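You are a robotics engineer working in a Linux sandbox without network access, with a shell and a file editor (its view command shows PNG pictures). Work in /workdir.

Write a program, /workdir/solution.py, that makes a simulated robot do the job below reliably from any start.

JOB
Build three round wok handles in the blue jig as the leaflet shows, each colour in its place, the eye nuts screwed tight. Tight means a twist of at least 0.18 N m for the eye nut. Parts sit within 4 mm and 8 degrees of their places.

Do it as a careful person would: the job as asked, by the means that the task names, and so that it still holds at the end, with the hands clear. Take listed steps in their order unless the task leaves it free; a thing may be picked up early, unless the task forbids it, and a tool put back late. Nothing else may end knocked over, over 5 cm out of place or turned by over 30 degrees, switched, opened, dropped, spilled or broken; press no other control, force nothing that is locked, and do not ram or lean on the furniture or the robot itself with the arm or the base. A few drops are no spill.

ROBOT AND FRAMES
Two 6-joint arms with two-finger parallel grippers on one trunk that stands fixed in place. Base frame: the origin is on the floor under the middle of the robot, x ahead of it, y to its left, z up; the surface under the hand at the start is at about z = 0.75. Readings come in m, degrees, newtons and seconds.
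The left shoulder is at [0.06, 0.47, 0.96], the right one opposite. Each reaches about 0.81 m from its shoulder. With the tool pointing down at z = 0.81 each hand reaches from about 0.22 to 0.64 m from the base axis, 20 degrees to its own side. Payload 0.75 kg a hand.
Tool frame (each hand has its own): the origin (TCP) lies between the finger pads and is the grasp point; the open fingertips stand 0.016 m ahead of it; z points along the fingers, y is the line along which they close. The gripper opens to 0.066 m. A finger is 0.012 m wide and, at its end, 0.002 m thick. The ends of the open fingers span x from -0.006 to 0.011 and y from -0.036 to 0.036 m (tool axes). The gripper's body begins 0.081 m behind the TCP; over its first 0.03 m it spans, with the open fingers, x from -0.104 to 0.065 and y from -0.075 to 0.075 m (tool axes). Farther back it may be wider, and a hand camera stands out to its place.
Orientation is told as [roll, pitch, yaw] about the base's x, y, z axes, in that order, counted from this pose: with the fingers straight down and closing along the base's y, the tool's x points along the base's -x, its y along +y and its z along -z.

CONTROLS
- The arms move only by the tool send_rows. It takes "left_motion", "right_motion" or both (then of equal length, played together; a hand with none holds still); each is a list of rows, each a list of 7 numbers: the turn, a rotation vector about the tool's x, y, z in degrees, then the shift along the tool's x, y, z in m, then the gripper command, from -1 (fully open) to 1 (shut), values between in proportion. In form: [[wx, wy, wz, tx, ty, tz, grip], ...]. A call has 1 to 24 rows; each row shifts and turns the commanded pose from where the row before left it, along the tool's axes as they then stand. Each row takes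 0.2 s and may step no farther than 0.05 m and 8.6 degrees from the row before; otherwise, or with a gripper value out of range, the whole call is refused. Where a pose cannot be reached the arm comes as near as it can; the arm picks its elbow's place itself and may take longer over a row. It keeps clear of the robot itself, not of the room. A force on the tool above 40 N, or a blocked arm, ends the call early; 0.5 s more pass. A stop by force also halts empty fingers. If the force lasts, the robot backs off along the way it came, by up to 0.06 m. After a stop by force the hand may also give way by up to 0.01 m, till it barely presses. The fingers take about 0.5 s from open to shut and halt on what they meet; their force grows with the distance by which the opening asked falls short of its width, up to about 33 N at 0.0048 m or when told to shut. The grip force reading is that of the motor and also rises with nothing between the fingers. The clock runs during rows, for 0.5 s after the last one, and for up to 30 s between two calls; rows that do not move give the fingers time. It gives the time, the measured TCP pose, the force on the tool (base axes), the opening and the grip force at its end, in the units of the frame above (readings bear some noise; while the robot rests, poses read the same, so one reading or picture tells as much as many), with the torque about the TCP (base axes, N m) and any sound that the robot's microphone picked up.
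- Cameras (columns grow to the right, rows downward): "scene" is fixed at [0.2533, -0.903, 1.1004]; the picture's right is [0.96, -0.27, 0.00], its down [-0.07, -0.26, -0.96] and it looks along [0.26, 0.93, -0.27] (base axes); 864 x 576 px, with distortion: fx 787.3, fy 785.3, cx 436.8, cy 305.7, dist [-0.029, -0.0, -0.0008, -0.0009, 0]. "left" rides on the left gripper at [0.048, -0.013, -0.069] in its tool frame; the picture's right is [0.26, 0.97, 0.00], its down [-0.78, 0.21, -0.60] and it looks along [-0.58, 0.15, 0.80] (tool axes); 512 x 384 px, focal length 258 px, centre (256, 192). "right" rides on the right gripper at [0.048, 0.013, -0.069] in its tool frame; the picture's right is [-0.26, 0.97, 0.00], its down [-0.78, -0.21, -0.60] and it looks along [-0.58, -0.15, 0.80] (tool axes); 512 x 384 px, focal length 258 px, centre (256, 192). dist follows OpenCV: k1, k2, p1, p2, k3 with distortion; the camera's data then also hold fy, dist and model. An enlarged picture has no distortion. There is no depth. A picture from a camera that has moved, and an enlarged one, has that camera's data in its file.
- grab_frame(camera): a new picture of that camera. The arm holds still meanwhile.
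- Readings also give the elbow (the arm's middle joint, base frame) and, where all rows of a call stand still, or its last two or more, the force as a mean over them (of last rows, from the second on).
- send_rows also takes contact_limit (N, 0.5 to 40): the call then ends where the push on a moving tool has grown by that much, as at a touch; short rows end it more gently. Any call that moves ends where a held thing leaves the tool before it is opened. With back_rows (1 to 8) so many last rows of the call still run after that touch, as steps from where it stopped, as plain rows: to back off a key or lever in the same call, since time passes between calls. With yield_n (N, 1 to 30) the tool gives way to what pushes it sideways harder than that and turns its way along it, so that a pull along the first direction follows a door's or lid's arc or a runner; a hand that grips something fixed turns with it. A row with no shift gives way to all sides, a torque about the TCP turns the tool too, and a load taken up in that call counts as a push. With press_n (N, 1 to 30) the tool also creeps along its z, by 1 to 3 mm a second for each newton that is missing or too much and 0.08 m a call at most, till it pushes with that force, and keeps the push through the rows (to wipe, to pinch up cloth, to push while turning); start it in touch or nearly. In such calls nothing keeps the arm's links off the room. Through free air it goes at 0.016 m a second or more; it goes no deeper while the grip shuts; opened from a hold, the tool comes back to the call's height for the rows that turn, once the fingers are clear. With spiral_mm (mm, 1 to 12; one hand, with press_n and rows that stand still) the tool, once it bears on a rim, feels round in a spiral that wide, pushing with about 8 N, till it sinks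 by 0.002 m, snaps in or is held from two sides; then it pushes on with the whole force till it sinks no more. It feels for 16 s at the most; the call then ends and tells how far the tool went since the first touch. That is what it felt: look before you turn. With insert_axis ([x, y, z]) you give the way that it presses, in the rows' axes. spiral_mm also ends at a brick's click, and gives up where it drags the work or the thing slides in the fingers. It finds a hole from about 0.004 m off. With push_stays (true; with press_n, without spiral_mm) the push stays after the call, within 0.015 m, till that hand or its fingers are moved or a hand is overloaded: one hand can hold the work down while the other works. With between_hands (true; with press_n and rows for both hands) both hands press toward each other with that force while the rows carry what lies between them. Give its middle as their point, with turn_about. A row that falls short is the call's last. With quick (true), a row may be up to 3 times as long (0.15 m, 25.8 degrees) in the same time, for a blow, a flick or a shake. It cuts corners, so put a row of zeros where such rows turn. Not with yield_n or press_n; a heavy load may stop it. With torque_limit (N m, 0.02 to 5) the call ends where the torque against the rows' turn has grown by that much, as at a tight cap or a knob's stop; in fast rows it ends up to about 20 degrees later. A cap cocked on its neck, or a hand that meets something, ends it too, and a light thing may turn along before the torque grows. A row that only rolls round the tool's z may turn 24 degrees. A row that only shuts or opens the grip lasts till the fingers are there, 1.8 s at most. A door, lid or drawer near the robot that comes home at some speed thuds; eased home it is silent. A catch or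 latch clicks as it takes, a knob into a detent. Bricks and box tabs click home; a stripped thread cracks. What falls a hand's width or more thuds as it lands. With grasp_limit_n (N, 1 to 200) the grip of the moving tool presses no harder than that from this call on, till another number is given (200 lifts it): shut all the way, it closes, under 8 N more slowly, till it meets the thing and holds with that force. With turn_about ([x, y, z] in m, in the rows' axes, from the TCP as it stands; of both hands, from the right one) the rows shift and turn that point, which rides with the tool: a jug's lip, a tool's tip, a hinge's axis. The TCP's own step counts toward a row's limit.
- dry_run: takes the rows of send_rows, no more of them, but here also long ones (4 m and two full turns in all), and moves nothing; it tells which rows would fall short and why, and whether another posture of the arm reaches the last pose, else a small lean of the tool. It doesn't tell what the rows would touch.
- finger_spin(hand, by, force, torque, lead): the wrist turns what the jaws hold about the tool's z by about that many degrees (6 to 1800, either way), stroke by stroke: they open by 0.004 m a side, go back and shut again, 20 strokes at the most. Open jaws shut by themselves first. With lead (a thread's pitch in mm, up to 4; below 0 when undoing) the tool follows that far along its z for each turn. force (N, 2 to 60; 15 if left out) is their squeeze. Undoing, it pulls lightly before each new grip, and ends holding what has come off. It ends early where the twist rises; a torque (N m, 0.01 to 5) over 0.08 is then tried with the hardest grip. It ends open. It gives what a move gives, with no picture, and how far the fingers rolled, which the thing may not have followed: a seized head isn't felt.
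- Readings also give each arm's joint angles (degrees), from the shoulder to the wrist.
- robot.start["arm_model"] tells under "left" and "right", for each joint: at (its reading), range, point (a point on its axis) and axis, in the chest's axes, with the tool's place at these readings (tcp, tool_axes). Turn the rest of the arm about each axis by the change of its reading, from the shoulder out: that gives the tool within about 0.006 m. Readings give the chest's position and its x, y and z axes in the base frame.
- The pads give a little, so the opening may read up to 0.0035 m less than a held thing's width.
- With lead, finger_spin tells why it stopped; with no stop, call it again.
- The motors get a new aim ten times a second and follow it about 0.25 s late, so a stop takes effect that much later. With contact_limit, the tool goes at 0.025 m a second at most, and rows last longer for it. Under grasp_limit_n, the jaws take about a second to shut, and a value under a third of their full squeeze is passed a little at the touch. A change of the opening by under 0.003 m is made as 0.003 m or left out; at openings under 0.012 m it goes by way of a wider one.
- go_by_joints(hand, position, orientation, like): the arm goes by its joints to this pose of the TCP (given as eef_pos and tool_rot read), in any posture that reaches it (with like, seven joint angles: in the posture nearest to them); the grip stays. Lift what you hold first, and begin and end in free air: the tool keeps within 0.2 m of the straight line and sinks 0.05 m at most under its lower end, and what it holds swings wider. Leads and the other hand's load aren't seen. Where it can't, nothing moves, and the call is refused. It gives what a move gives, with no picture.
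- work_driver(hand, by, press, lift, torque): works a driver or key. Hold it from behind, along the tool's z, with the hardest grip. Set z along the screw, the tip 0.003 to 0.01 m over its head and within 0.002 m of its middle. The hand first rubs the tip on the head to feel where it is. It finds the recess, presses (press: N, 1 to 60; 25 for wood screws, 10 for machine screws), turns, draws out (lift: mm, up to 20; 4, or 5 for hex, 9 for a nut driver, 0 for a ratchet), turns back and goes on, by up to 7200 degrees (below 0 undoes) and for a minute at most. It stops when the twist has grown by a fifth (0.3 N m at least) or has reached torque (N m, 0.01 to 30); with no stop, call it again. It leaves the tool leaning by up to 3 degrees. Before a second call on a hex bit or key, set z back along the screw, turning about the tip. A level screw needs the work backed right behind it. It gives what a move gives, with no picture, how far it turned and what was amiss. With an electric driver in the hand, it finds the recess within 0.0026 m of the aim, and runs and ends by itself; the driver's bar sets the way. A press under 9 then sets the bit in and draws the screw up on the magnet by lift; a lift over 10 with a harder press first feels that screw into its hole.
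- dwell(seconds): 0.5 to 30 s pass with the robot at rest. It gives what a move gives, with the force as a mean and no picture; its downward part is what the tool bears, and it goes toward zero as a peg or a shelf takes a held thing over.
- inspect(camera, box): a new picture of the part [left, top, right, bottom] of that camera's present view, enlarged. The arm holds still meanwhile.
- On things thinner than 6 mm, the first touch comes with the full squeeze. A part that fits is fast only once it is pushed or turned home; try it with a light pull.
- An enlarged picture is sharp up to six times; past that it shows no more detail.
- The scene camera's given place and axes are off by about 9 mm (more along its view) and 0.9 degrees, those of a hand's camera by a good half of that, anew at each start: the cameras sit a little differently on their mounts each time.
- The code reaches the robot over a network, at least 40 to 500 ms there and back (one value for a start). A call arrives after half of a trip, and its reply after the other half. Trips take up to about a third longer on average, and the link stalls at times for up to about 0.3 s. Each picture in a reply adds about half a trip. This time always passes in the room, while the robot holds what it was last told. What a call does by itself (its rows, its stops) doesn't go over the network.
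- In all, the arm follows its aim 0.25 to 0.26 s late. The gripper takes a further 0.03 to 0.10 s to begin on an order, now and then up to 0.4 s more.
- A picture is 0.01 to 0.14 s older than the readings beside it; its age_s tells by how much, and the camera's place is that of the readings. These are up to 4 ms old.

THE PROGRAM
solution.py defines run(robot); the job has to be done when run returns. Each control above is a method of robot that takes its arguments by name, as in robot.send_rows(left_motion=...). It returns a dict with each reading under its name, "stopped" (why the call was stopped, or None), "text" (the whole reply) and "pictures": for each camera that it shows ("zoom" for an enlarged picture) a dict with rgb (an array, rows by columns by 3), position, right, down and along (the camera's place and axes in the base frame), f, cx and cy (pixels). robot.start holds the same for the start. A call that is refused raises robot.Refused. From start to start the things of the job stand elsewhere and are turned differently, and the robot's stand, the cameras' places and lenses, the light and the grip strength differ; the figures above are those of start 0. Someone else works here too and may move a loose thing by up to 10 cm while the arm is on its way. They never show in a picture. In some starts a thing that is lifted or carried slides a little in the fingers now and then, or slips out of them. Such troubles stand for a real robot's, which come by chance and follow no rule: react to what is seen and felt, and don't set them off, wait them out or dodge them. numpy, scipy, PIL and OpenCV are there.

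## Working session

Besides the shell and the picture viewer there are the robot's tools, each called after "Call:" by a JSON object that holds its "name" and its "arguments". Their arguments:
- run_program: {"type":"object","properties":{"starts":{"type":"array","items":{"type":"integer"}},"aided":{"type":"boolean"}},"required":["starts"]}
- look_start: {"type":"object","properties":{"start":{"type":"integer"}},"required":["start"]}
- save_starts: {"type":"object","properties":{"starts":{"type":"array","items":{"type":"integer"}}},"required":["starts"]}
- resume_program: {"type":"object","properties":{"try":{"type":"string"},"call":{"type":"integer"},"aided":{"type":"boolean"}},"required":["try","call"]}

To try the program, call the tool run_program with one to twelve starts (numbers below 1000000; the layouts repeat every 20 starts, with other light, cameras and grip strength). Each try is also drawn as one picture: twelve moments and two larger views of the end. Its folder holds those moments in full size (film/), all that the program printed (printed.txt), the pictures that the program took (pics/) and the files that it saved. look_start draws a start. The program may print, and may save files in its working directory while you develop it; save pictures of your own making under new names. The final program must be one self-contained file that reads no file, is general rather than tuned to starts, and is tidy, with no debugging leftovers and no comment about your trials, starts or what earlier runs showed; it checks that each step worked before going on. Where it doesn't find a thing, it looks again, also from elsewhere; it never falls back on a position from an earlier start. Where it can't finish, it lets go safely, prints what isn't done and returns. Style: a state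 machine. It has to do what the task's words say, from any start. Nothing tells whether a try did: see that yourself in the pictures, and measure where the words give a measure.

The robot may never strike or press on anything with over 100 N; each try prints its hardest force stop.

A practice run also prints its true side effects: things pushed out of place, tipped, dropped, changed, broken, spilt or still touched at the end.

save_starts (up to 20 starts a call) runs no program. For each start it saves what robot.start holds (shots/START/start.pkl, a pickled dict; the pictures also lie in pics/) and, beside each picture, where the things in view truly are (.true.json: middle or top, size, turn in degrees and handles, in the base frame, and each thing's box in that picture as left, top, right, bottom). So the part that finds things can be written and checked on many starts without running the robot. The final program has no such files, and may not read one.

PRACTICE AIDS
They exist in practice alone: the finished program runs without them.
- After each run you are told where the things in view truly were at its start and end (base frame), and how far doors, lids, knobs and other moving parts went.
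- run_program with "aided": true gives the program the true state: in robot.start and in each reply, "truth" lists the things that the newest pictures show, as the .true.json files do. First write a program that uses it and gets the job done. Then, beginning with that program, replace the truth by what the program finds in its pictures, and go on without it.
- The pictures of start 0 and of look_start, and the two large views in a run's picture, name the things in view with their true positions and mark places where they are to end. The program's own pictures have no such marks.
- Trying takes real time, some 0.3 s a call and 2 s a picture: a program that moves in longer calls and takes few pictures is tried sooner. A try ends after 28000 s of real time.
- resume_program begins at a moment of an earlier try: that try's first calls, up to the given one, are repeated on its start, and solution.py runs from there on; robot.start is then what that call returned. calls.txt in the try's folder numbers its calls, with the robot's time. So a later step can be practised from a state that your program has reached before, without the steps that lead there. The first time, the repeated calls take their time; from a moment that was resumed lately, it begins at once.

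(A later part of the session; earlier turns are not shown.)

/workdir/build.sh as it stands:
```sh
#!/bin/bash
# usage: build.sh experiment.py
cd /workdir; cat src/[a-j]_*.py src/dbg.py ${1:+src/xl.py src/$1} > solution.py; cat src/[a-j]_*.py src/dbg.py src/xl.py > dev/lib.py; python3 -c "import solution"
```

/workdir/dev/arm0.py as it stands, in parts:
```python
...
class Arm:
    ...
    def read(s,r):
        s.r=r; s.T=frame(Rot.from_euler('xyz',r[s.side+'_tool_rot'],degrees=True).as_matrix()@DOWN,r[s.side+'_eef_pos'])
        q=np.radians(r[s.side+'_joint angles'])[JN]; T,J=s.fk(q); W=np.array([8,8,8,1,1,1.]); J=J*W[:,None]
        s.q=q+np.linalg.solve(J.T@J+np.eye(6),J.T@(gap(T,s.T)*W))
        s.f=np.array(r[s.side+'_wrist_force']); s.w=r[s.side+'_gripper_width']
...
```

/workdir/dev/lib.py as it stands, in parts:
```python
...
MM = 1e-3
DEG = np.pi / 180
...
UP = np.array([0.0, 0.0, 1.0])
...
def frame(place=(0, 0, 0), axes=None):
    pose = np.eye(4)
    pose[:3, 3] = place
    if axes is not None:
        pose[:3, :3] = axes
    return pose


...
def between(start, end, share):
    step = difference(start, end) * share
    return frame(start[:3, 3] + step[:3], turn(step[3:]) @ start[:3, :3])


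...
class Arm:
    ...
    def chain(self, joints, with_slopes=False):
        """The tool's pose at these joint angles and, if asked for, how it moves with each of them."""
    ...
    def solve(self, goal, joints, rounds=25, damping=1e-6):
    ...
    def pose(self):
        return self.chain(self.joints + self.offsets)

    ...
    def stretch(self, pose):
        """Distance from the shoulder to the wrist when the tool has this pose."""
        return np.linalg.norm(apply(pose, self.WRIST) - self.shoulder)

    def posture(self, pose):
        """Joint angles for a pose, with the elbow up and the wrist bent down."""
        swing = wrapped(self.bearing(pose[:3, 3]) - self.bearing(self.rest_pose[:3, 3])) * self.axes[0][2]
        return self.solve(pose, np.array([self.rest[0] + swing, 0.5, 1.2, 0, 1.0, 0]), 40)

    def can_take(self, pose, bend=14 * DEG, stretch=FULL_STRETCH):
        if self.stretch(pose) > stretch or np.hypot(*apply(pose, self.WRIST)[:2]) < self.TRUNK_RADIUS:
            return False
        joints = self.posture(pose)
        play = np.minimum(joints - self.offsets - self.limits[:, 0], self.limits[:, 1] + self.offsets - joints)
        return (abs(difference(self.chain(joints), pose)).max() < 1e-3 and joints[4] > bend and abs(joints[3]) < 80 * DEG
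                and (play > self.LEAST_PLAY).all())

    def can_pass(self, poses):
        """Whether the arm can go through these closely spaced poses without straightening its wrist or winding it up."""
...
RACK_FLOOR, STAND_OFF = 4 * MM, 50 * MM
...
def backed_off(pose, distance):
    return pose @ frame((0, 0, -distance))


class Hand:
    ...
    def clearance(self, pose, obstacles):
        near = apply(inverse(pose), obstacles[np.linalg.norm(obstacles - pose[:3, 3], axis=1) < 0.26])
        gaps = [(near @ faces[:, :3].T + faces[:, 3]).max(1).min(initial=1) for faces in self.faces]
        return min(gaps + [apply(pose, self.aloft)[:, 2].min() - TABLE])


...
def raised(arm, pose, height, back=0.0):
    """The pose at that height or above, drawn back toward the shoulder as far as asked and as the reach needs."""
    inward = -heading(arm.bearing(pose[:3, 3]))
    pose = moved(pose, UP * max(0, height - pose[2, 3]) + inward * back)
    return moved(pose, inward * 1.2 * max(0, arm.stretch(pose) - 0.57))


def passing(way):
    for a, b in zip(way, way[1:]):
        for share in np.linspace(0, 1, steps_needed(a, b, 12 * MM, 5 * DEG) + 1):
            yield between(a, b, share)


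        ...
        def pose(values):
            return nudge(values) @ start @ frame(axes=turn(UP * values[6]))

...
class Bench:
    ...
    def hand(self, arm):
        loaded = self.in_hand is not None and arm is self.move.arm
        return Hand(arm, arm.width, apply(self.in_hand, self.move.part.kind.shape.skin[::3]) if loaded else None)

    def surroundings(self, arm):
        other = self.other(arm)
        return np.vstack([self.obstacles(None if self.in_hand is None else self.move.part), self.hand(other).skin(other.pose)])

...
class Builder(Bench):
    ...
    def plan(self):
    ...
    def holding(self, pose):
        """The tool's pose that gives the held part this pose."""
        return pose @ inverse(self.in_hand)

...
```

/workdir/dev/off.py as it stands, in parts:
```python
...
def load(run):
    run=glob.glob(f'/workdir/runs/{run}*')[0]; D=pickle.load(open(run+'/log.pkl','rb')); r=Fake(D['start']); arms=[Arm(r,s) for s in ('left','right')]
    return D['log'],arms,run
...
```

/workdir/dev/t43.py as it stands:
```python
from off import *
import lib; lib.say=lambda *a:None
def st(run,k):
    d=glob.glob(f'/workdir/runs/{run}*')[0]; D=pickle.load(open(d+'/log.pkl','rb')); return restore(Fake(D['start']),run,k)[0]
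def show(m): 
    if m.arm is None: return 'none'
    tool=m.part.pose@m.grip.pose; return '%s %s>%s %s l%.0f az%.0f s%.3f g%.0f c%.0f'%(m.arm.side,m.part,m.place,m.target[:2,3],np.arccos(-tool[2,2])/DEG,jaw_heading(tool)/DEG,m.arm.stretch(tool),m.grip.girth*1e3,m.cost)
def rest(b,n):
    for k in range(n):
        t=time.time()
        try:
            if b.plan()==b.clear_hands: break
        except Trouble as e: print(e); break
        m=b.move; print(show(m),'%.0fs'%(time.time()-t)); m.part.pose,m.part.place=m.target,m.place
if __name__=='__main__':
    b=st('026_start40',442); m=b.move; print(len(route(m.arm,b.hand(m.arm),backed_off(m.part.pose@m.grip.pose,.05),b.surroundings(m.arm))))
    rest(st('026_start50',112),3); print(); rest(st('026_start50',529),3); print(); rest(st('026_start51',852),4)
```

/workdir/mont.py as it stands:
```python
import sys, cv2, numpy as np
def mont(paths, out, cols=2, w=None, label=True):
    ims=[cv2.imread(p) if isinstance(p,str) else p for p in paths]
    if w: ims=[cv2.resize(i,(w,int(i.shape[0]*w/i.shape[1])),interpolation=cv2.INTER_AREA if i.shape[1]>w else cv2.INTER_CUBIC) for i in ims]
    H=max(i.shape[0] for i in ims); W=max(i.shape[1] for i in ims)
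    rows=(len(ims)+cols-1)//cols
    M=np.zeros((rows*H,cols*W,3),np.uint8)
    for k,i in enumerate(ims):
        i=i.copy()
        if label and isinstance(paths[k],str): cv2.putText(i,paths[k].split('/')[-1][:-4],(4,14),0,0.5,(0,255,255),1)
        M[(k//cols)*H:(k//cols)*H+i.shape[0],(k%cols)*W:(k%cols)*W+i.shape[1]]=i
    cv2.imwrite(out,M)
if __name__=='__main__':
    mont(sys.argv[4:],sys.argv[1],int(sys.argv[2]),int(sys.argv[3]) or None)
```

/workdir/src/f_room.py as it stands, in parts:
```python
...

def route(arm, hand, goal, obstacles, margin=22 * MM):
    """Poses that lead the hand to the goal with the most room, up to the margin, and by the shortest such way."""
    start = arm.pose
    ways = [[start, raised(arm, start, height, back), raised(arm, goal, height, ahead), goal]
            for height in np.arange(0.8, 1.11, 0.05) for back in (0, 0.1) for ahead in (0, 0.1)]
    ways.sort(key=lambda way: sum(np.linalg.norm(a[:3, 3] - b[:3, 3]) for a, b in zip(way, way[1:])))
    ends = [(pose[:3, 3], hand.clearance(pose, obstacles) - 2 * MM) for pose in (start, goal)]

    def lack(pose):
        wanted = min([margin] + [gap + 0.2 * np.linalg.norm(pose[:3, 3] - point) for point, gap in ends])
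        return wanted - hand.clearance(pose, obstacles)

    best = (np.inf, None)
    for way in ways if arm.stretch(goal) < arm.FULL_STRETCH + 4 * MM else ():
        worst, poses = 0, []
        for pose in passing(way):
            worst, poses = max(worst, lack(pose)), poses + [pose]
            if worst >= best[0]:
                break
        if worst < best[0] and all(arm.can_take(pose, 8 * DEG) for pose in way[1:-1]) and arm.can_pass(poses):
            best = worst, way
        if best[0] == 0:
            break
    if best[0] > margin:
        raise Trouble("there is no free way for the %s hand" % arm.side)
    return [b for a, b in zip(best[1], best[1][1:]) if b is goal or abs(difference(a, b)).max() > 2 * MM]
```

```bash
cd /workdir && cat src/xl.py src/x13.py; for s in 93 94 91 90; do echo == $s; grep -n -B6 "no free way" runs/033_start$s/out.txt | head -24 | cut -c1-200; done
```

```text
import json, glob, traceback
def truth(st):
    T = {}
    for f in glob.glob(f'/workdir/shots/{st%20}/pics/*.true.json'):
        for t in json.load(open(f))['things']: T[t['name'], tuple(t['centre'])] = t
    return list(T.values())
def tr(robot, name, near):
    ts = [t for t in getattr(robot, 'last_truth', []) if name in t['name']]
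    ts = sorted(ts, key=lambda t: level_distance(t['centre'], near))
    return [(t['centre'], t['yaw'], t['tilt'], t['foot_top_z']) for t in ts[:1]]
def plain(o):
    if isinstance(o, Spy): return ('@robot',)
    if isinstance(o, View): return None
    if isinstance(o, Kind): return ('@kind', o.name)
    if isinstance(o, Move): return ('@move', [plain(x) for x in o])
    if isinstance(o, Grip): return ('@grip', list(o))
    if isinstance(o, Post): return ('@post', [plain(x) for x in o])
    if isinstance(o, (Arm, Part)): return ('@ref', id(o))
    if isinstance(o, list): return [plain(x) for x in o]
    if isinstance(o, dict): return {k: plain(v) for k, v in o.items() if k not in ('pictures', 'truth')}
    return o
STATES = {}
def snapshot(b, name):
    objs = b.arms + b.parts
    import copy
    STATES[NCALL[0]] = copy.deepcopy(dict(state=name, b=plain(b.__dict__), objs={id(o): (type(o).__name__, plain(o.__dict__)) for o in objs}))
    pickle.dump(STATES, open('states.pkl', 'wb'))
def restore(robot, run, call):
    S = pickle.load(open(glob.glob(f'/workdir/runs/{run}*')[0] + '/states.pkl', 'rb'))[call]; NCALL[0] = call
    objs = {i: object.__new__(globals()[t]) for i, (t, d) in S['objs'].items()}
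    def live(o):
        if isinstance(o, tuple) and o and isinstance(o[0], str) and o[0][0] == '@':
            return robot if o[0] == '@robot' else next(k for k in LEAFLET if k.name == o[1]) if o[0] == '@kind' else (Move(*map(live, o[1])) if len(o[1]) == 6 else NO_MOVE) if o[0] == '@move' else Post(*map(live, o[1])) if o[0] == '@post' else Grip(*o[1]) if o[0] == '@grip' else objs[o[1]]
        if isinstance(o, list): return [live(x) for x in o]
        if isinstance(o, dict): return {k: live(v) for k, v in o.items()}
        return o
    for i, (t, d) in S['objs'].items(): objs[i].__dict__.update(live(d))
    b = object.__new__(Builder); b.__dict__.update(begun=True, searches=0, twisted=False, turned=0, resisted=False); b.__dict__.update(live(S['b']))
    return b, getattr(b, S['state'], None)
def drive(b, state, until=None):
    while state is not None:
        snapshot(b, state.__name__); m = b.move
        if state.__name__ == until: break
        if state.__name__ not in ('screw', 'line_up', 'grasp', 'align', 'insert', 'verify', 'plan', 'carry'):
            tool = m.part.pose @ m.grip.pose if state.__name__ == 'approach' else None
            say(state.__name__, *((m.arm.side, m.part, 'to', m.place, 'lean %.0f az %.0f cost %.1f' % (np.arccos(-tool[2, 2]) / DEG, jaw_heading(tool) / DEG, m.cost), m.part.foot, 't', max(a.reply['clock'] for a in b.arms)) if state.__name__ == 'approach' else ()))
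        state = b.step(state)
        if b.robot.dumped < NCALL[0] - 150: dump(b.robot); b.robot.dumped = NCALL[0]
def run(robot):
    robot = Spy(robot)
    try: run2(robot)
    except Exception: say(traceback.format_exc())
    finally: dump(robot)
def from_truth2(robot, st):
    b = Builder(robot); b.jig, poses, b.fixtures, b.order, cal = pickle.load(open(f'/workdir/dev/stock{st}.pkl', 'rb')); b.begun = True
    for p, T in zip(b.parts, poses): p.pose = T
    for a, (o, m) in zip(b.arms, cal): a.offsets, a.mount = o, m
    return b
def run2(robot):
    """Recovery practice: the jaws are opened on purpose during some carries."""
    b = Builder(robot); rng = np.random.default_rng(int(np.asarray(robot.start['pictures']['left']['rgb']).sum())); st = dict(n=None, drops=0)
    send, grasp = Arm.send, Builder.grasp
    def send2(arm, rows, **o):
        if st['n'] is not None and b.in_hand is not None and arm is b.move.arm and arm.grip == 1:
            if st['n'] < len(rows):
                n = st['n']; wide = float(np.clip(1 - 2 * (arm.width + 7 * MM) / .066, -1, 1)); z = [0] * 6
                rows = rows[:n] + [rows[n][:6] + [wide], z + [wide], z + [1.], z + [1.], z + [1.]]
                say('DROP', b.move.part, 'row', st['n'], 'of', len(rows), arm.pose[:3, 3]); st['n'] = None; st['drops'] += 1
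                send(arm, rows); return 'dropped'
            else: st['n'] -= len(rows)
        return send(arm, rows, **o)
    def grasp2(self):
        self.troubles = min(self.troubles, 9); st['n'] = None
        p = {RODS.name: 0, GUARDS.name: .3, LONGS.name: .4, BANDS.name: .25, ENDS.name: .3, NUTS.name: .4}[self.move.part.kind.name]
        if not is_fallen(self.move.part.pose) and rng.random() < p: st['n'] = int(rng.integers(4, 26))
        return grasp(self)
    grasp2.__name__ = 'grasp'; Arm.send, Builder.grasp = send2, grasp2; Builder.MOST_TROUBLES = 13; Builder.MOST_SEARCHES = 2
    drive(b, b.study_fingers); say('end', b.arms[0].reply['clock'], time.process_time())
== 93
346-[756]   found chrome eye nut [ 415.87 -278.46  756.46] FALLEN 2 0.55
347-[756]   truth [([0.407, -0.209, 0.77], -60.0, 0, [0.75, 0.79])]
348-[756] approach right chrome eye nut to None lean 43 az -88 cost 12.5 [ 0.42 -0.26  0.76] t 1795.2
349-[760]   standing [ 0.7   6.32  0.   -1.82] 0.48 [([0.407, -0.209, 0.77], -60.0, 0, [0.75, 0.79])]
350-[768]   grip off [0.02 1.48 1.27] 0.0273
351-[770]   in hand [-2.05  0.05  0.88] [-0.01 -2.4   0.5 ] 0.45 0.0273 [([0.407, -0.209, 0.77], -60.0, 0, [0.75, 0.79])]
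352:[770] TROUBLE carry there is no free way for the right hand
353-[770] recover
354-[770] put_aside
355:[770] TROUBLE carry there is no free way for the right hand
356-[770] recover
357-[770] put_aside
358:[770] TROUBLE carry there is no free way for the right hand
359-[770] recover
360-[770] put_aside
361:[770] TROUBLE carry there is no free way for the right hand
362-[770] recover
363-[770] put_aside
364:[770] TROUBLE carry there is no free way for the right hand
365-[770] recover
366-[770] put_aside
367:[770] TROUBLE carry there is no free way for the right hand
368-[770] recover
369-[770] put_aside
== 94
207-[451]   found black long grip [ 528.52 -282.14  765.7 ] FALLEN -123 0.45
208-[451]   truth [([0.529, -0.281, 0.765], -127.0, 90, [0.75, 0.78])]
209-[451] approach right black long grip to None lean 0 az -33 cost 24.3 [ 0.55 -0.3   0.77] t 1080.3
210-[455]   standing [ 2.87  0.37 -2.69 -4.06] 0.79 [([0.529, -0.281, 0.765], -127.0, 90, [0.75, 0.78])]
211-[459]   grip off [1.46 1.24 0.97] 0.0311
212-[461]   in hand [ 2.38  0.24 -3.03] [-0.07 -2.67 -0.26] 0.89 0.0311 [([0.527, -0.281, 0.799], -127.0, 90, [0.783, 0.814])]
213:[461] TROUBLE carry there is no free way for the right hand
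214-[461] recover
215-[461] put_aside
216:[461] TROUBLE carry there is no free way for the right hand
217-[461] recover
218-[461] put_aside
219:[461] TROUBLE carry there is no free way for the right hand
220-[461] recover
221-[461] put_aside
222:[461] TROUBLE carry there is no free way for the right hand
223-[461] recover
224-[461] put_aside
225:[461] TROUBLE carry there is no free way for the right hand
226-[461] recover
227-[461] put_aside
228:[461] TROUBLE carry there is no free way for the right hand
229-[461] recover
230-[461] put_aside
== 91
410-[952]   standing [-2.02 -0.32  0.   -0.71] 0.51 [([0.413, -0.097, 0.77], -84.0, 0, [0.75, 0.79])]
411-[958]   grip off [0.84 0.31 0.03] 0.0271
412-[960]   in hand [ 1.27 -0.29 -1.28] [ 0.63 -2.47  0.1 ] 0.41 0.0271 [([0.413, -0.097, 0.77], -84.0, 0, [0.75, 0.79])]
413-[963] set_down
414-[964]   in hand [-0.02 -0.6   0.82] [0.29 1.36 1.11] 0.38 0.0271 [([0.413, -0.097, 0.77], -84.0, 0, [0.75, 0.79])]
415-[968] approach right chrome eye nut to None lean 46 az -29 cost 7.7 [ 0.37 -0.27  0.76] t 2182.2
416:[968] TROUBLE approach there is no free way for the right hand
--
448-[1051]   standing [-2.27  0.18  0.   -1.26] 0.54 [([0.413, -0.097, 0.77], -84.0, 0, [0.75, 0.79])]
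449-[1055]   grip off [-0.09  0.02 -0.01] 0.0273
450-[1057]   in hand [ 1.31 -0.84  1.05] [0.73 0.55 1.33] 0.58 0.0273 [([0.413, -0.097, 0.77], -84.0, 0, [0.75, 0.79])]
451-[1059] set_down
452-[1060]   in hand [-0.38 -0.16  1.06] [1.02 2.03 0.7 ] 0.52 0.0273 [([0.413, -0.097, 0.77], -84.0, 0, [0.75, 0.79])]
453-[1064] approach right chrome eye nut to None lean 46 az -29 cost 7.7 [ 0.37 -0.27  0.76] t 2421.9
454:[1064] TROUBLE approach there is no free way for the right hand
== 90
376-[853]   standing [-1.49 -1.1   0.    0.77] 0.52 [([0.294, -0.275, 0.756], 130.0, 103, [0.741, 0.771])]
377-[858]   grip off [-0.64  0.57 -0.18] 0.027
378-[860]   in hand [-1.62 -0.51  1.21] [-0.68 -0.55  0.3 ] 0.49 0.027 [([0.295, -0.272, 0.796], 128.0, 101, [0.78, 0.812])]
379-[863] set_down
380-[864]   in hand [-0.41 -0.02  0.51] [ 0.08 -0.3   0.33] 0.48 0.027 [([0.338, -0.18, 0.772], -102.0, 100, [0.756, 0.787])]
381-[868] approach right chrome eye nut to None lean 43 az -13 cost 21.0 [ 0.31 -0.18  0.76] t 2069.0
382:[868] TROUBLE approach there is no free way for the right hand
```

```bash
cd /workdir && cat > dev/t50.py <<'EOF'
from t43 import *
def why(arm,hand,goal,obstacles,margin=22*MM):
    start=arm.pose
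    print('start',start[:3,3],'z',start[:3,2],'joints',(arm.joints+arm.offsets)/DEG); print('goal',goal[:3,3],'z',goal[:3,2],'post',arm.posture(goal)/DEG,'stretch',arm.stretch(goal))
    print('limits',arm.limits.T/DEG)
    ways = [[start, raised(arm, start, height, back), raised(arm, goal, height, ahead), goal] for height in np.arange(0.8, 1.11, 0.05) for back in (0, 0.1) for ahead in (0, 0.1)]
    for way in ways[:12]:
        poses=list(passing(way)); j=arm.joints+arm.offsets; js=[]
        for p in poses: j=arm.solve(p,j,4); js.append(j)
        js=np.array(js)/DEG
        print('h %.2f'%way[1][2,3],[arm.can_take(p,8*DEG) for p in way[1:-1]],arm.can_pass(poses),'clear %.0f'%(1e3*min(hand.clearance(p,obstacles) for p in poses)),js.min(0).round(),js.max(0).round())
np.set_printoptions(precision=3,suppress=True,linewidth=200)
for run,k in (('033_start93',770),('033_start94',461),('033_start91',968),('033_start90',868)):
    S=pickle.load(open(glob.glob(f'/workdir/runs/{run}*')[0]+'/states.pkl','rb')); b=st(run,k); print(run,S[k]['state'],show(b.move))
    _,arm,part,grip,target,place=b.move
    if b.in_hand is not None: goal=b.holding(frame(target[:3,3]+UP*23*MM,target[:3,:3]))
    elif arm is None:
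        b.plan(); continue
    else: goal=backed_off(part.pose@grip.pose,STAND_OFF)
    why(arm,b.hand(arm),goal,b.surroundings(arm))
EOF
./build.sh x13.py; cd dev; python3 t50.py
```

```text
033_start93 clear_hands right chrome eye nut>None [0.31 0.09] l43 az-89 s0.360 g29 c6
start [ 0.414 -0.284  0.794] z [-0.014  0.676 -0.737] joints [  8.071  29.031 118.252  63.861  48.479  46.471]
goal [0.315 0.08  0.803] z [-0.424  0.739 -0.523] post [  49.808   55.659   69.47    71.923   57.369 -114.981] stretch 0.5291675684139218
limits [[-175. -104.    2. -175. -105. -175.]
 [ 175.   70.  178.  175.  126.  175.]]
h 0.80 [np.True_, np.True_] False clear -12 [ 8. 28. 69. 53. 46. 46.] [ 50.  56. 118.  72.  60. 245.]
h 0.80 [np.True_, np.False_] False clear -6 [ 8. 27. 69. 54. 47. 46.] [ 50.  56. 118.  81.  57. 245.]
h 0.80 [np.True_, np.True_] False clear 14 [ 1. 19. 69. 58. 43. 32.] [ 50.  56. 139.  72.  58. 245.]
h 0.80 [np.True_, np.False_] False clear 19 [ 1. 18. 69. 60. 43. 32.] [ 50.  56. 139.  81.  57. 245.]
h 0.85 [np.True_, np.True_] False clear 19 [ 8. 20. 69. 49. 48. 46.] [ 50.  56. 118.  72.  62. 250.]
h 0.85 [np.True_, np.True_] False clear 19 [ 8. 20. 69. 50. 48. 46.] [ 50.  56. 118.  77.  60. 245.]
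h 0.85 [np.True_, np.True_] False clear 19 [ 1.  8. 69. 53. 48. 44.] [ 50.  56. 138.  72.  60. 250.]
h 0.85 [np.True_, np.True_] False clear 19 [ 1.  8. 69. 53. 48. 44.] [ 50.  56. 138.  77.  58. 245.]
h 0.90 [np.True_, np.True_] False clear 19 [ 8. 14. 69. 45. 48. 46.] [ 50.  56. 118.  72.  66. 256.]
h 0.90 [np.True_, np.True_] False clear 19 [ 8. 13. 69. 46. 48. 46.] [ 50.  56. 118.  73.  64. 245.]
h 0.90 [np.True_, np.True_] False clear 19 [ 1. -0. 69. 48. 48. 46.] [ 50.  56. 136.  72.  63. 256.]
h 0.90 [np.True_, np.True_] False clear 19 [ 1. -1. 69. 48. 48. 46.] [ 50.  56. 136.  73.  62. 245.]
033_start94 clear_hands right black long grip>None [ 0.281 -0.194] l0 az-37 s0.511 g31 c6
start [ 0.531 -0.282  0.807] z [-0.008 -0.002 -1.   ] joints [21.781 41.383 76.296  0.098 62.825 58.538]
goal [ 0.307 -0.199  0.798] z [ 0.042 -0.012 -0.999] post [  48.928   20.631  117.312   -3.517   41.046 -115.534] stretch 0.36440248540415865
limits [[-175. -104.    2. -175. -105. -175.]
 [ 175.   70.  178.  175.  126.  175.]]
h 0.81 [np.True_, np.True_] False clear -6 [22. 20. 76. -4. 41. 59.] [ 49.  41. 117.   1.  63. 244.]
h 0.81 [np.True_, np.True_] False clear -9 [22.  7. 76. -4. 32. 59.] [ 49.  41. 139.   1.  63. 246.]
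h 0.81 [np.True_, np.True_] False clear -3 [22. 20. 76. -4. 41. 59.] [ 49.  41. 117.   1.  63. 244.]
h 0.81 [np.True_, np.True_] False clear -3 [22.  7. 76. -4. 32. 59.] [ 49.  41. 139.   1.  63. 246.]
h 0.85 [np.True_, np.True_] False clear 4 [22. 14. 74. -4. 41. 59.] [ 49.  41. 117.   1.  69. 244.]
h 0.85 [np.True_, np.True_] False clear 4 [22. -2. 74. -4. 41. 59.] [ 49.  41. 137.   1.  69. 245.]
h 0.85 [np.True_, np.True_] False clear 4 [22. 14. 76. -4. 41. 59.] [ 49.  41. 117.   1.  63. 244.]
h 0.85 [np.True_, np.True_] False clear 4 [22. -2. 76. -4. 41. 59.] [ 49.  41. 137.   1.  63. 245.]
h 0.90 [np.True_, np.True_] False clear 4 [22.  8. 70. -4. 41. 59.] [ 49.  41. 117.   1.  76. 244.]
h 0.90 [np.True_, np.True_] False clear 4 [22. -9. 70. -4. 41. 59.] [ 49.  41. 132.   1.  76. 244.]
h 0.90 [np.True_, np.True_] False clear 4 [22.  8. 76. -4. 41. 59.] [ 49.  41. 117.   1.  64. 244.]
h 0.90 [np.True_, np.True_] False clear 4 [22. -9. 76. -4. 41. 59.] [ 49.  41. 132.   1.  64. 244.]
033_start91 recover right chrome eye nut>None [ 0.31  -0.013] l46 az-29 s0.480 g29 c8
start [ 0.398 -0.281  0.813] z [-0.246  0.088 -0.965] joints [  23.856   27.703  102.082   11.739   61.768 -134.758]
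goal [ 0.428 -0.301  0.797] z [-0.628  0.351 -0.695] post [11.358 48.166 78.627 27.908 91.289 31.328] stretch 0.5041334030500902
limits [[-175. -104.    2. -175. -105. -175.]
 [ 175.   70.  178.  175.  126.  175.]]
h 0.81 [np.True_, np.True_] False clear 25 [  10.   26.   79.   12.   55. -329.] [  24.   48.  107.   35.   92. -135.]
h 0.81 [np.True_, np.True_] False clear 18 [   7.   23.   79.   12.   53. -337.] [  24.   48.  115.   36.   91. -135.]
h 0.81 [np.True_, np.True_] False clear 19 [   9.   14.   79.   12.   48. -329.] [  24.   48.  126.   35.   92. -135.]
h 0.81 [np.True_, np.True_] False clear 18 [   6.   13.   79.   12.   47. -337.] [  24.   48.  130.   36.   91. -135.]
h 0.85 [np.True_, np.True_] False clear 28 [  10.   21.   79.   11.   61. -329.] [  24.   48.  105.   34.   97. -134.]
h 0.85 [np.True_, np.True_] False clear 28 [   7.   17.   79.   11.   59. -334.] [  24.   48.  114.   34.   91. -134.]
h 0.85 [np.True_, np.True_] False clear 23 [   9.    9.   79.   12.   55. -329.] [  24.   48.  124.   34.   97. -135.]
h 0.85 [np.True_, np.True_] False clear 23 [   6.    7.   79.   12.   54. -334.] [  24.   48.  128.   34.   91. -135.]
h 0.90 [np.True_, np.True_] False clear 28 [  10.   16.   77.   11.   62. -329.] [  24.   48.  102.   33.  102. -132.]
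h 0.90 [np.True_, np.True_] False clear 28 [   7.   12.   79.   11.   62. -331.] [  24.   48.  112.   33.   93. -132.]
h 0.90 [np.True_, np.True_] False clear 26 [   9.    2.   77.   11.   62. -329.] [  24.   48.  121.   33.  102. -135.]
h 0.90 [np.True_, np.True_] False clear 26 [   6.    0.   79.   11.   62. -331.] [  24.   48.  125.   32.   93. -135.]
033_start90 recover right chrome eye nut>None [ 0.35 -0.16] l43 az-13 s0.488 g29 c21
start [ 0.33  -0.185  0.814] z [ 0.001 -0.015 -1.   ] joints [  46.965   22.712  109.008   -0.915   48.848 -120.081]
goal [ 0.374 -0.193  0.8  ] z [-0.665  0.153 -0.731] post [28.813 48.141 76.404 27.065 90.27  33.252] stretch 0.510480210684825
limits [[-175. -104.    2. -175. -105. -175.]
 [ 175.   70.  178.  175.  126.  175.]]
h 0.81 [np.True_, np.True_] False clear 13 [  27.   20.   76.   -1.   38. -327.] [  47.   48.  116.   40.   90. -120.]
h 0.81 [np.True_, np.True_] False clear 9 [  24.   17.   76.   -1.   35. -335.] [  47.   48.  123.   43.   90. -120.]
h 0.81 [np.True_, np.True_] False clear 13 [  25.    9.   76.   -1.   31. -327.] [  47.   48.  133.   42.   90. -120.]
h 0.81 [np.True_, np.True_] False clear 9 [  22.    7.   76.   -1.   30. -335.] [  47.   48.  138.   44.   90. -120.]
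h 0.85 [np.True_, np.True_] False clear 13 [  27.   15.   76.   -1.   44. -327.] [  47.   48.  114.   38.   95. -120.]
h 0.85 [np.True_, np.True_] False clear 13 [  24.   11.   76.   -1.   42. -332.] [  47.   48.  122.   39.   90. -120.]
h 0.85 [np.True_, np.True_] False clear 13 [  25.    3.   76.   -1.   39. -327.] [  47.   48.  131.   38.   95. -120.]
h 0.85 [np.True_, np.True_] False clear 13 [  22.    0.   76.   -1.   38. -332.] [  47.   48.  136.   39.   90. -120.]
h 0.90 [np.True_, np.True_] False clear 13 [  27.   10.   74.   -1.   49. -327.] [  47.   48.  111.   36.  101. -120.]
h 0.90 [np.True_, np.True_] False clear 13 [  24.    5.   76.   -1.   49. -329.] [  47.   48.  119.   36.   91. -120.]
h 0.90 [np.True_, np.True_] False clear 13 [  25.   -4.   74.   -1.   49. -327.] [  47.   48.  127.   36.  101. -120.]
h 0.90 [np.True_, np.True_] False clear 13 [  22.   -7.   76.   -1.   49. -329.] [  47.   48.  132.   36.   91. -120.]
```

```bash
cd /workdir && python3 - <<'EOF'
p='src/f_room.py'; s=open(p).read()
old=s[s.index('def route(arm, hand, goal'):s.index('    ends = [(pose[:3, 3], hand.clearance')]
new='''def ways_to(arm, goal):
    """Ways up, across and down to the goal, the shortest first. Then the same with the wrist turning the way its stops allow."""
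    start, first, last = arm.pose, arm.joints + arm.offsets, arm.posture(goal)
    ways = [[start, raised(arm, start, height, back), raised(arm, goal, height, ahead), goal]
            for height in np.arange(0.8, 1.11, 0.05) for back in (0, 0.1) for ahead in (0, 0.1)]
    ways.sort(key=lambda way: sum(np.linalg.norm(a[:3, 3] - b[:3, 3]) for a, b in zip(way, way[1:])))
    yield from ways
    turns = [(share, arm.chain(first + share * (last - first))[:3, :3]) for share in (1 / 3, 2 / 3)]
    for _, up, over, _ in ways if abs(last - first)[5] > 90 * DEG else ():
        yield [start, up, *(frame(between(up, over, share)[:3, 3], axes) for share, axes in turns), over, goal]


def route(arm, hand, goal, obstacles, margin=22 * MM):
    """Poses that lead the hand to the goal with the most room, up to the margin, and by the shortest such way."""
'''
s=s.replace(old,new).replace("for pose in (start, goal)]\n\n    def lack","for pose in (arm.pose, goal)]\n\n    def lack").replace("for way in ways if arm.stretch(goal) <","for way in ways_to(arm, goal) if arm.stretch(goal) <")
open(p,'w').write(s)
EOF
cat >> dev/t50.py <<'EOF'
EOF
sed -i 's/^    why(arm,b.hand(arm),goal,b.surroundings(arm))/    t=time.time(); w=route(arm,b.hand(arm),goal,b.surroundings(arm)); print(len(w),[x[:3,3] for x in w],time.time()-t)/' dev/t50.py
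./build.sh x13.py; cd dev; python3 t50.py; cd ..; for s in 91 92 87 88; do echo == $s; grep -nE "DROP|TROUBLE|found|approach" runs/033_start$s/out.txt | tail -28 | cut -c1-170; done
```

```text
033_start93 clear_hands right chrome eye nut>None [0.31 0.09] l43 az-89 s0.360 g29 c6
5 [array([ 0.414, -0.284,  0.85 ]), array([ 0.367, -0.193,  0.85 ]), array([ 0.32 , -0.102,  0.85 ]), array([ 0.273, -0.011,  0.85 ]), array([0.315, 0.08 , 0.803])] 2.0640923976898193
033_start94 clear_hands right black long grip>None [ 0.281 -0.194] l0 az-37 s0.511 g31 c6
5 [array([ 0.531, -0.282,  0.85 ]), array([ 0.456, -0.254,  0.85 ]), array([ 0.381, -0.227,  0.85 ]), array([ 0.307, -0.199,  0.85 ]), array([ 0.307, -0.199,  0.798])] 1.8122570514678955
033_start91 recover right chrome eye nut>None [ 0.31  -0.013] l46 az-29 s0.480 g29 c8
4 [array([ 0.408, -0.288,  0.809]), array([ 0.418, -0.294,  0.804]), array([ 0.428, -0.301,  0.8  ]), array([ 0.428, -0.301,  0.797])] 1.042309045791626
033_start90 recover right chrome eye nut>None [ 0.35 -0.16] l43 az-13 s0.488 g29 c21
5 [array([ 0.33 , -0.185,  0.85 ]), array([ 0.32, -0.21,  0.85]), array([ 0.309, -0.235,  0.85 ]), array([ 0.299, -0.26 ,  0.85 ]), array([ 0.374, -0.193,  0.8  ])] 1.5458297729492188
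== 91
416:[968] TROUBLE approach there is no free way for the right hand
419:[981]   found chrome eye nut [ 385.37 -274.76  756.46] FALLEN 58 0.54
421:[981] approach right chrome eye nut to None lean 46 az -32 cost 7.8 [ 0.37 -0.26  0.76] t 2217.4
424:[989] TROUBLE grasp the chrome eye nut is not in the fingers
427:[1002]   found chrome eye nut [ 365.89 -280.42  756.46] FALLEN 60 0.50
429:[1002] approach right chrome eye nut to None lean 46 az -30 cost 7.7 [ 0.35 -0.27  0.76] t 2270.1
432:[1011] TROUBLE grasp the chrome eye nut is not in the fingers
435:[1023]   found chrome eye nut [ 352.37 -284.7   756.46] FALLEN 59 0.52
437:[1023] approach right chrome eye nut to None lean 46 az -31 cost 7.8 [ 0.34 -0.27  0.76] t 2324.2
442:[1034] TROUBLE carry the chrome eye nut is not in the fingers
445:[1048]   found chrome eye nut [ 244.61 -278.75  756.46] FALLEN -13 0.46
447:[1048] approach right chrome eye nut to None lean 0 az 77 cost 21.8 [ 0.25 -0.26  0.76] t 2385.7
453:[1064] approach right chrome eye nut to None lean 46 az -29 cost 7.7 [ 0.37 -0.27  0.76] t 2421.9
454:[1064] TROUBLE approach there is no free way for the right hand
457:[1077]   found chrome eye nut [ 388.9  -275.56  756.46] FALLEN 60 0.52
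459:[1077] approach right chrome eye nut to None lean 46 az -30 cost 7.7 [ 0.37 -0.27  0.76] t 2457.6
465:[1096] approach right chrome eye nut to 1 lean 28 az 30 cost 5.2 [ 0.31 -0.02  0.75] t 2504.7
469:[1106] DROP chrome eye nut row 7 of 12 [ 0.3  -0.02  0.82]
471:[1107] TROUBLE carry the chrome eye nut is not in the fingers
474:[1123]   found chrome eye nut [ 346.64 -120.27  756.46] FALLEN 146 0.52
476:[1123] approach right chrome eye nut to None lean 24 az 4 cost 9.6 [ 0.42 -0.09  0.75] t 2568.7
482:[1141] TROUBLE plan the chrome eye nut is out of both hands' reach
485:[1154]   found chrome eye nut [ 346.09 -119.47  756.46] FALLEN 147 0.56
487:[1154] TROUBLE plan the chrome eye nut is out of both hands' reach
490:[1166]   found chrome eye nut [ 346.12 -119.59  756.46] FALLEN 147 0.57
492:[1166] TROUBLE plan the chrome eye nut is out of both hands' reach
495:[1178]   found chrome eye nut [ 346.08 -119.77  756.46] FALLEN 147 0.55
497:[1178] TROUBLE plan the chrome eye nut is out of both hands' reach
== 92
281:[626] approach right beech grip end to 2 lean 22 az 14 cost 0.0 [ 0.59 -0.34  0.75] t 1418.2
292:[647] approach right black grip end to 1 lean 18 az -2 cost 0.2 [ 0.45 -0.38  0.75] t 1462.7
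303:[667] approach right green grip end to 0 lean 26 az 6 cost 0.2 [ 0.59 -0.41  0.75] t 1506.1
314:[688] approach right chrome eye nut to 2 lean 8 az 58 cost 1.7 [ 0.4  -0.4   0.75] t 1552.2
364:[807] approach right chrome eye nut to 1 lean 12 az -60 cost 2.2 [ 0.43 -0.45  0.75] t 1768.2
368:[820] DROP chrome eye nut row 1 of 6 [ 0.43 -0.45  0.82]
369:[821] TROUBLE carry the chrome eye nut is not in the fingers
372:[831]   found chrome eye nut [ 430.3 -452.5  770. ]  118 0.54
374:[831] approach right chrome eye nut to 1 lean 12 az -62 cost 2.3 [ 0.43 -0.45  0.75] t 1818.3
423:[946] approach right chrome eye nut to 0 lean 24 az 119 cost 8.5 [ 0.47 -0.3   0.75] t 2028.2
426:[956] DROP chrome eye nut row 6 of 11 [ 0.47 -0.3   0.79]
427:[957] TROUBLE grasp the chrome eye nut is not in the fingers
430:[970]   found chrome eye nut [ 469.07 -272.51  756.46] FALLEN -170 0.39
432:[970] TROUBLE plan the chrome eye nut is out of both hands' reach
435:[980]   found chrome eye nut [ 468.3  -272.91  756.46] FALLEN -156 0.43
437:[980] TROUBLE plan the chrome eye nut is out of both hands' reach
440:[990]   found chrome eye nut [ 468.8  -273.34  756.46] FALLEN -155 0.45
442:[990] TROUBLE plan the chrome eye nut is out of both hands' reach
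445:[1000]   found chrome eye nut [ 467.4  -272.81  756.46] FALLEN -156 0.44
447:[1000] TROUBLE plan the chrome eye nut is out of both hands' reach
450:[1010]   found chrome eye nut [ 468.83 -272.9   756.46] FALLEN -155 0.45
452:[1010] TROUBLE plan the chrome eye nut is out of both hands' reach
455:[1020]   found chrome eye nut [ 467.38 -272.89  756.46] FALLEN -156 0.43
457:[1020] TROUBLE plan the chrome eye nut is out of both hands' reach
460:[1030]   found chrome eye nut [ 467.33 -272.64  756.46] FALLEN -156 0.41
462:[1030] TROUBLE plan the chrome eye nut is out of both hands' reach
465:[1040]   found chrome eye nut [ 468.21 -273.33  756.46] FALLEN -155 0.42
467:[1040] TROUBLE plan the chrome eye nut is out of both hands' reach
== 87
24:[77]   found chrome eye nut [ 459.29 -219.02  770.  ]  120 0.54
25:[77]   found chrome eye nut [ 345.39 -294.92  770.  ]  64 0.54
26:[77] approach right black long grip to None lean 22 az 17 cost 0.1 [ 0.59 -0.14  0.75] t 171.1
29:[88] DROP black long grip row 5 of 10 [ 0.58 -0.14  0.79]
31:[90] TROUBLE grasp the black long grip has slid in the fingers
35:[91] TROUBLE carry the black long grip is not in the fingers
38:[107]   found black long grip [554.09 -50.54 765.7 ] FALLEN -169 0.60
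40:[107] TROUBLE plan the black long grip is out of both hands' reach
43:[119]   found black long grip [553.73 -50.79 765.7 ] FALLEN -169 0.61
45:[119] TROUBLE plan the black long grip is out of both hands' reach
48:[131]   found black long grip [553.54 -50.71 765.7 ] FALLEN -169 0.61
50:[131] TROUBLE plan the black long grip is out of both hands' reach
53:[143]   found black long grip [553.61 -50.6  765.7 ] FALLEN -169 0.60
55:[143] TROUBLE plan the black long grip is out of both hands' reach
58:[155]   found black long grip [553.67 -50.6  765.7 ] FALLEN -169 0.60
60:[155] TROUBLE plan the black long grip is out of both hands' reach
63:[167]   found black long grip [553.73 -50.67 765.7 ] FALLEN -169 0.62
65:[167] TROUBLE plan the black long grip is out of both hands' reach
68:[179]   found black long grip [553.71 -50.7  765.7 ] FALLEN -169 0.61
70:[179] TROUBLE plan the black long grip is out of both hands' reach
73:[191]   found black long grip [553.58 -50.7  765.7 ] FALLEN -169 0.61
75:[191] TROUBLE plan the black long grip is out of both hands' reach
78:[203]   found black long grip [553.54 -50.78 765.7 ] FALLEN -169 0.60
80:[203] TROUBLE plan the black long grip is out of both hands' reach
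83:[215]   found black long grip [553.61 -50.57 765.7 ] FALLEN -169 0.61
85:[215] TROUBLE plan the black long grip is out of both hands' reach
88:[227]   found black long grip [553.52 -50.8  765.7 ] FALLEN -169 0.60
90:[227] TROUBLE plan the black long grip is out of both hands' reach
== 88
21:[73]   found steel socket rod [637.87 277.83 784.  ]  -0 0.62
22:[73]   found green grip end [ 463.92 -347.39  765.  ]  0 0.56
23:[73]   found chrome eye nut [ 356.58 -209.87  770.  ]  61 0.54
24:[73]   found chrome eye nut [ 420.67 -231.87  770.  ]  118 0.53
25:[73]   found chrome eye nut [ 343.93 -262.88  770.  ]  61 0.47
26:[73] approach left steel flame guard to None lean 46 az -10 cost 25.8 [0.66 0.09 0.75] t 130.8
32:[93] approach right beech grip end to None lean 30 az 1 cost 1.3 [ 0.6  -0.15  0.75] t 199.2
38:[112] approach left steel socket rod to 1 lean 38 az -48 cost 10.2 [0.64 0.28 0.75] t 245.9
51:[143] approach right steel socket rod to 2 lean 26 az 44 cost 0.0 [ 0.51 -0.04  0.76] t 325.6
64:[171] approach left steel socket rod to 1 lean 38 az -39 cost 2.1 [0.64 0.22 0.75] t 384.4
77:[200] approach left steel socket rod to 0 lean 34 az -28 cost 0.8 [0.63 0.16 0.75] t 442.7
90:[225] approach right steel flame guard to 2 lean 26 az 62 cost 0.2 [ 0.31 -0.    0.75] t 496.3
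103:[249] approach left steel flame guard to 1 lean 42 az -57 cost 5.1 [0.55 0.23 0.75] t 557.4
107:[259] DROP steel flame guard row 15 of 20 [0.54 0.23 0.81]
109:[260] TROUBLE carry the steel flame guard is not in the fingers
117:[354]   found beech long grip [ 745.22 -244.74  780.  ]  0 0.78
118:[354]   found black long grip [ 624.21 -210.84  780.  ]  -0 0.76
119:[354]   found green long grip [ 633.71 -385.69  780.  ]  0 0.73
120:[354]   found steel flame guard [546.69 314.69 756.  ]  -0 0.73
121:[354]   found red grip band [560.14 152.59 756.  ]  0 0.72
122:[354]   found black grip end [ 607.91 -323.78  765.  ]  0 0.68
123:[354]   found yellow grip band [429.37 191.   756.  ]  0 0.66
124:[354]   found white grip band [407.03 244.56 756.  ]  0 0.66
125:[354]   found beech grip end [ 306.84 -128.16  765.  ]  -0 0.65
126:[354]   found green grip end [ 463.66 -347.39  765.  ]  0 0.60
127:[354]   found chrome eye nut [ 356.26 -208.98  770.  ]  61 0.55
128:[354]   found chrome eye nut [ 344.04 -263.12  770.  ]  89 0.54
129:[354]   found chrome eye nut [ 420.49 -231.61  770.  ]  119 0.49
```

```bash
cd /workdir && sed -n '419,446p;474,483p' runs/033_start91/out.txt | cut -c1-190; ls runs/033_start91 | tr '\n' ' ' | cut -c1-600; ls runs/033_start91/film; cat dev/t33.py
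```

```text
[981]   found chrome eye nut [ 385.37 -274.76  756.46] FALLEN 58 0.54
[981]   truth [([0.413, -0.097, 0.77], -84.0, 0, [0.75, 0.79])]
[981] approach right chrome eye nut to None lean 46 az -32 cost 7.8 [ 0.37 -0.26  0.76] t 2217.4
[985]   standing [-0.8  -1.42  0.   -0.47] 0.51 [([0.413, -0.097, 0.77], -84.0, 0, [0.75, 0.79])]
[989]   grip off [-0.04  0.24  1.11] 0.0042
[989] TROUBLE grasp the chrome eye nut is not in the fingers
[989] recover
[992] search_nearby
[1002]   found chrome eye nut [ 365.89 -280.42  756.46] FALLEN 60 0.50
[1002]   truth [([0.413, -0.097, 0.77], -84.0, 0, [0.75, 0.79])]
[1002] approach right chrome eye nut to None lean 46 az -30 cost 7.7 [ 0.35 -0.27  0.76] t 2270.1
[1006]   standing [-0.98 -2.06  0.   -1.61] 0.44 [([0.413, -0.097, 0.77], -84.0, 0, [0.75, 0.79])]
[1010]   grip off [ 0.85  1.22 -0.26] 0.0252
[1011] TROUBLE grasp the chrome eye nut is not in the fingers
[1011] recover
[1013] search_nearby
[1023]   found chrome eye nut [ 352.37 -284.7   756.46] FALLEN 59 0.52
[1023]   truth [([0.413, -0.097, 0.77], -84.0, 0, [0.75, 0.79])]
[1023] approach right chrome eye nut to None lean 46 az -31 cost 7.8 [ 0.34 -0.27  0.76] t 2324.2
[1027]   standing [-1.51 -1.62  0.   -2.79] 0.48 [([0.413, -0.097, 0.77], -84.0, 0, [0.75, 0.79])]
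[1031]   grip off [-0.01  0.07 -0.  ] 0.0271
[1033]   in hand [-0.65  0.49  3.2 ] [-0.59 -2.92  0.61] 0.50 0.0271 [([0.413, -0.097, 0.77], -84.0, 0, [0.75, 0.79])]
[1034] STOP send_rows stopped in row 19 (right hand): the held thing left the tool; the commanded pose is now the measured one
[1034] TROUBLE carry the chrome eye nut is not in the fingers
[1034] recover
[1036] search_nearby
[1048]   found chrome eye nut [ 244.61 -278.75  756.46] FALLEN -13 0.46
[1048]   truth [([0.413, -0.097, 0.77], -84.0, 0, [0.75, 0.79])]
[1123]   found chrome eye nut [ 346.64 -120.27  756.46] FALLEN 146 0.52
[1123]   truth [([0.413, -0.097, 0.77], -84.0, 0, [0.75, 0.79])]
[1123] approach right chrome eye nut to None lean 24 az 4 cost 9.6 [ 0.42 -0.09  0.75] t 2568.7
[1126]   standing [-3.56 -0.78  0.    3.08] 0.59 [([0.413, -0.097, 0.77], -84.0, 0, [0.75, 0.79])]
[1132]   grip off [ 0.11 -0.43 -1.11] 0.0273
[1134]   in hand [-0.29 -0.05  2.72] [-0.45 -2.26 -0.49] 0.59 0.0273 [([0.411, -0.098, 0.807], -84.0, 0, [0.787, 0.828])]
[1136] set_down
[1137]   in hand [ 0.35  0.03 -0.24] [0.33 1.31 0.85] 0.56 0.0273 [([0.308, 0.006, 0.787], -91.0, 2, [0.766, 0.807])]
[1141] TROUBLE plan the chrome eye nut is out of both hands' reach
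[1141] recover
0078_v.jpg 0084_v.jpg 0088_v.jpg 0090_v.jpg 0093_v.jpg 0100_v.jpg 0104_v.jpg 0111_v.jpg 0115_v.jpg 0118_v.jpg 0120_v.jpg 0129_v.jpg 0133_v.jpg 0140_v.jpg 0145_v.jpg 0148_v.jpg 0151_v.jpg 0158_v.jpg 0161_v.jpg 0168_v.jpg 0171_v.jpg 0174_v.jpg 0177_v.jpg 0185_v.jpg 0189_v.jpg 0196_v.jpg 0213_v.jpg 0217_v.jpg 0223_v.jpg 0226_v.jpg 0228_v.jpg 0235_v.jpg 0240_v.jpg 0252_v.jpg 0255_v.jpg 0258_v.jpg 0266_v.jpg 0270_v.jpg 0276_v.jpg 0291_v.jpg 0295_v.jpg 0310_v.jpg 0313_v.jpg 0319_v.jpg 0322_v.jpg 0324_v.jpg 0330_v.jpg 0334_v.jpg 0340_v.jpg 0344_v.jpg 0347_v.jpg 0358_v.jpg 0362_v.jpg 0368_v.jpg 0378_v
00_0s.png
01_55s.png
02_119s.png
03_239s.png
04_384s.png
05_607s.png
06_985s.png
07_1219s.png
08_1507s.png
09_1858s.png
10_2284s.png
11_2727s.png
from off import *
lib.say=lambda *a:None
rng=np.random.default_rng(int(sys.argv[1]))
for kind in map(LEAFLET.__getitem__,map(int,sys.argv[2:])):
  out=[]; t=time.time()
  for n in range(10):
    b=from_truth2(Fake(pickle.load(open(f'/workdir/shots/0/start.pkl','rb'))),0)
    for k in LEAFLET[:LEAFLET.index(kind)]:
        for i,p in enumerate([p for p in b.parts if p.kind is k]): p.pose,p.place=b.seat(k,i),i
    p=[p for p in b.parts if p.kind is kind][0]
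    while True:
        p.pose=lying(kind,np.array([rng.uniform(.25,.58),rng.uniform(-.35,.3),TABLE]),rng.uniform(0,6.28))
        if level_distance(p.skin()[::5,None],b.obstacles(p)).min()>.012: break
    s='%s %.0f:'%(p.middle[:2],np.arctan2(p.pose[1,2],p.pose[0,2])/DEG)
    for k in range(4):
        m=b.righting_move(p); s+=' %s%.0f'%(m.arm.side[0] if m.arm else '-',m.cost)
        if m.cost==np.inf: break
        p.pose=m.target
        if not is_fallen(p.pose): break
    out.append(s)
  print(kind.name,' | '.join(out),'%.0fs'%(time.time()-t),flush=True)
```

```bash
cd /workdir && for s in 91 92 87 88; do ls runs/033_start$s/*_v.jpg | tail -1; done; python3 mont.py v/a.png 2 1400 $(for s in 91 92 87 88; do ls runs/033_start$s/*_v.jpg | tail -1; done)
```

```text
runs/033_start91/1178_v.jpg
runs/033_start92/1040_v.jpg
runs/033_start87/0227_v.jpg
runs/033_start88/0278_v.jpg
```

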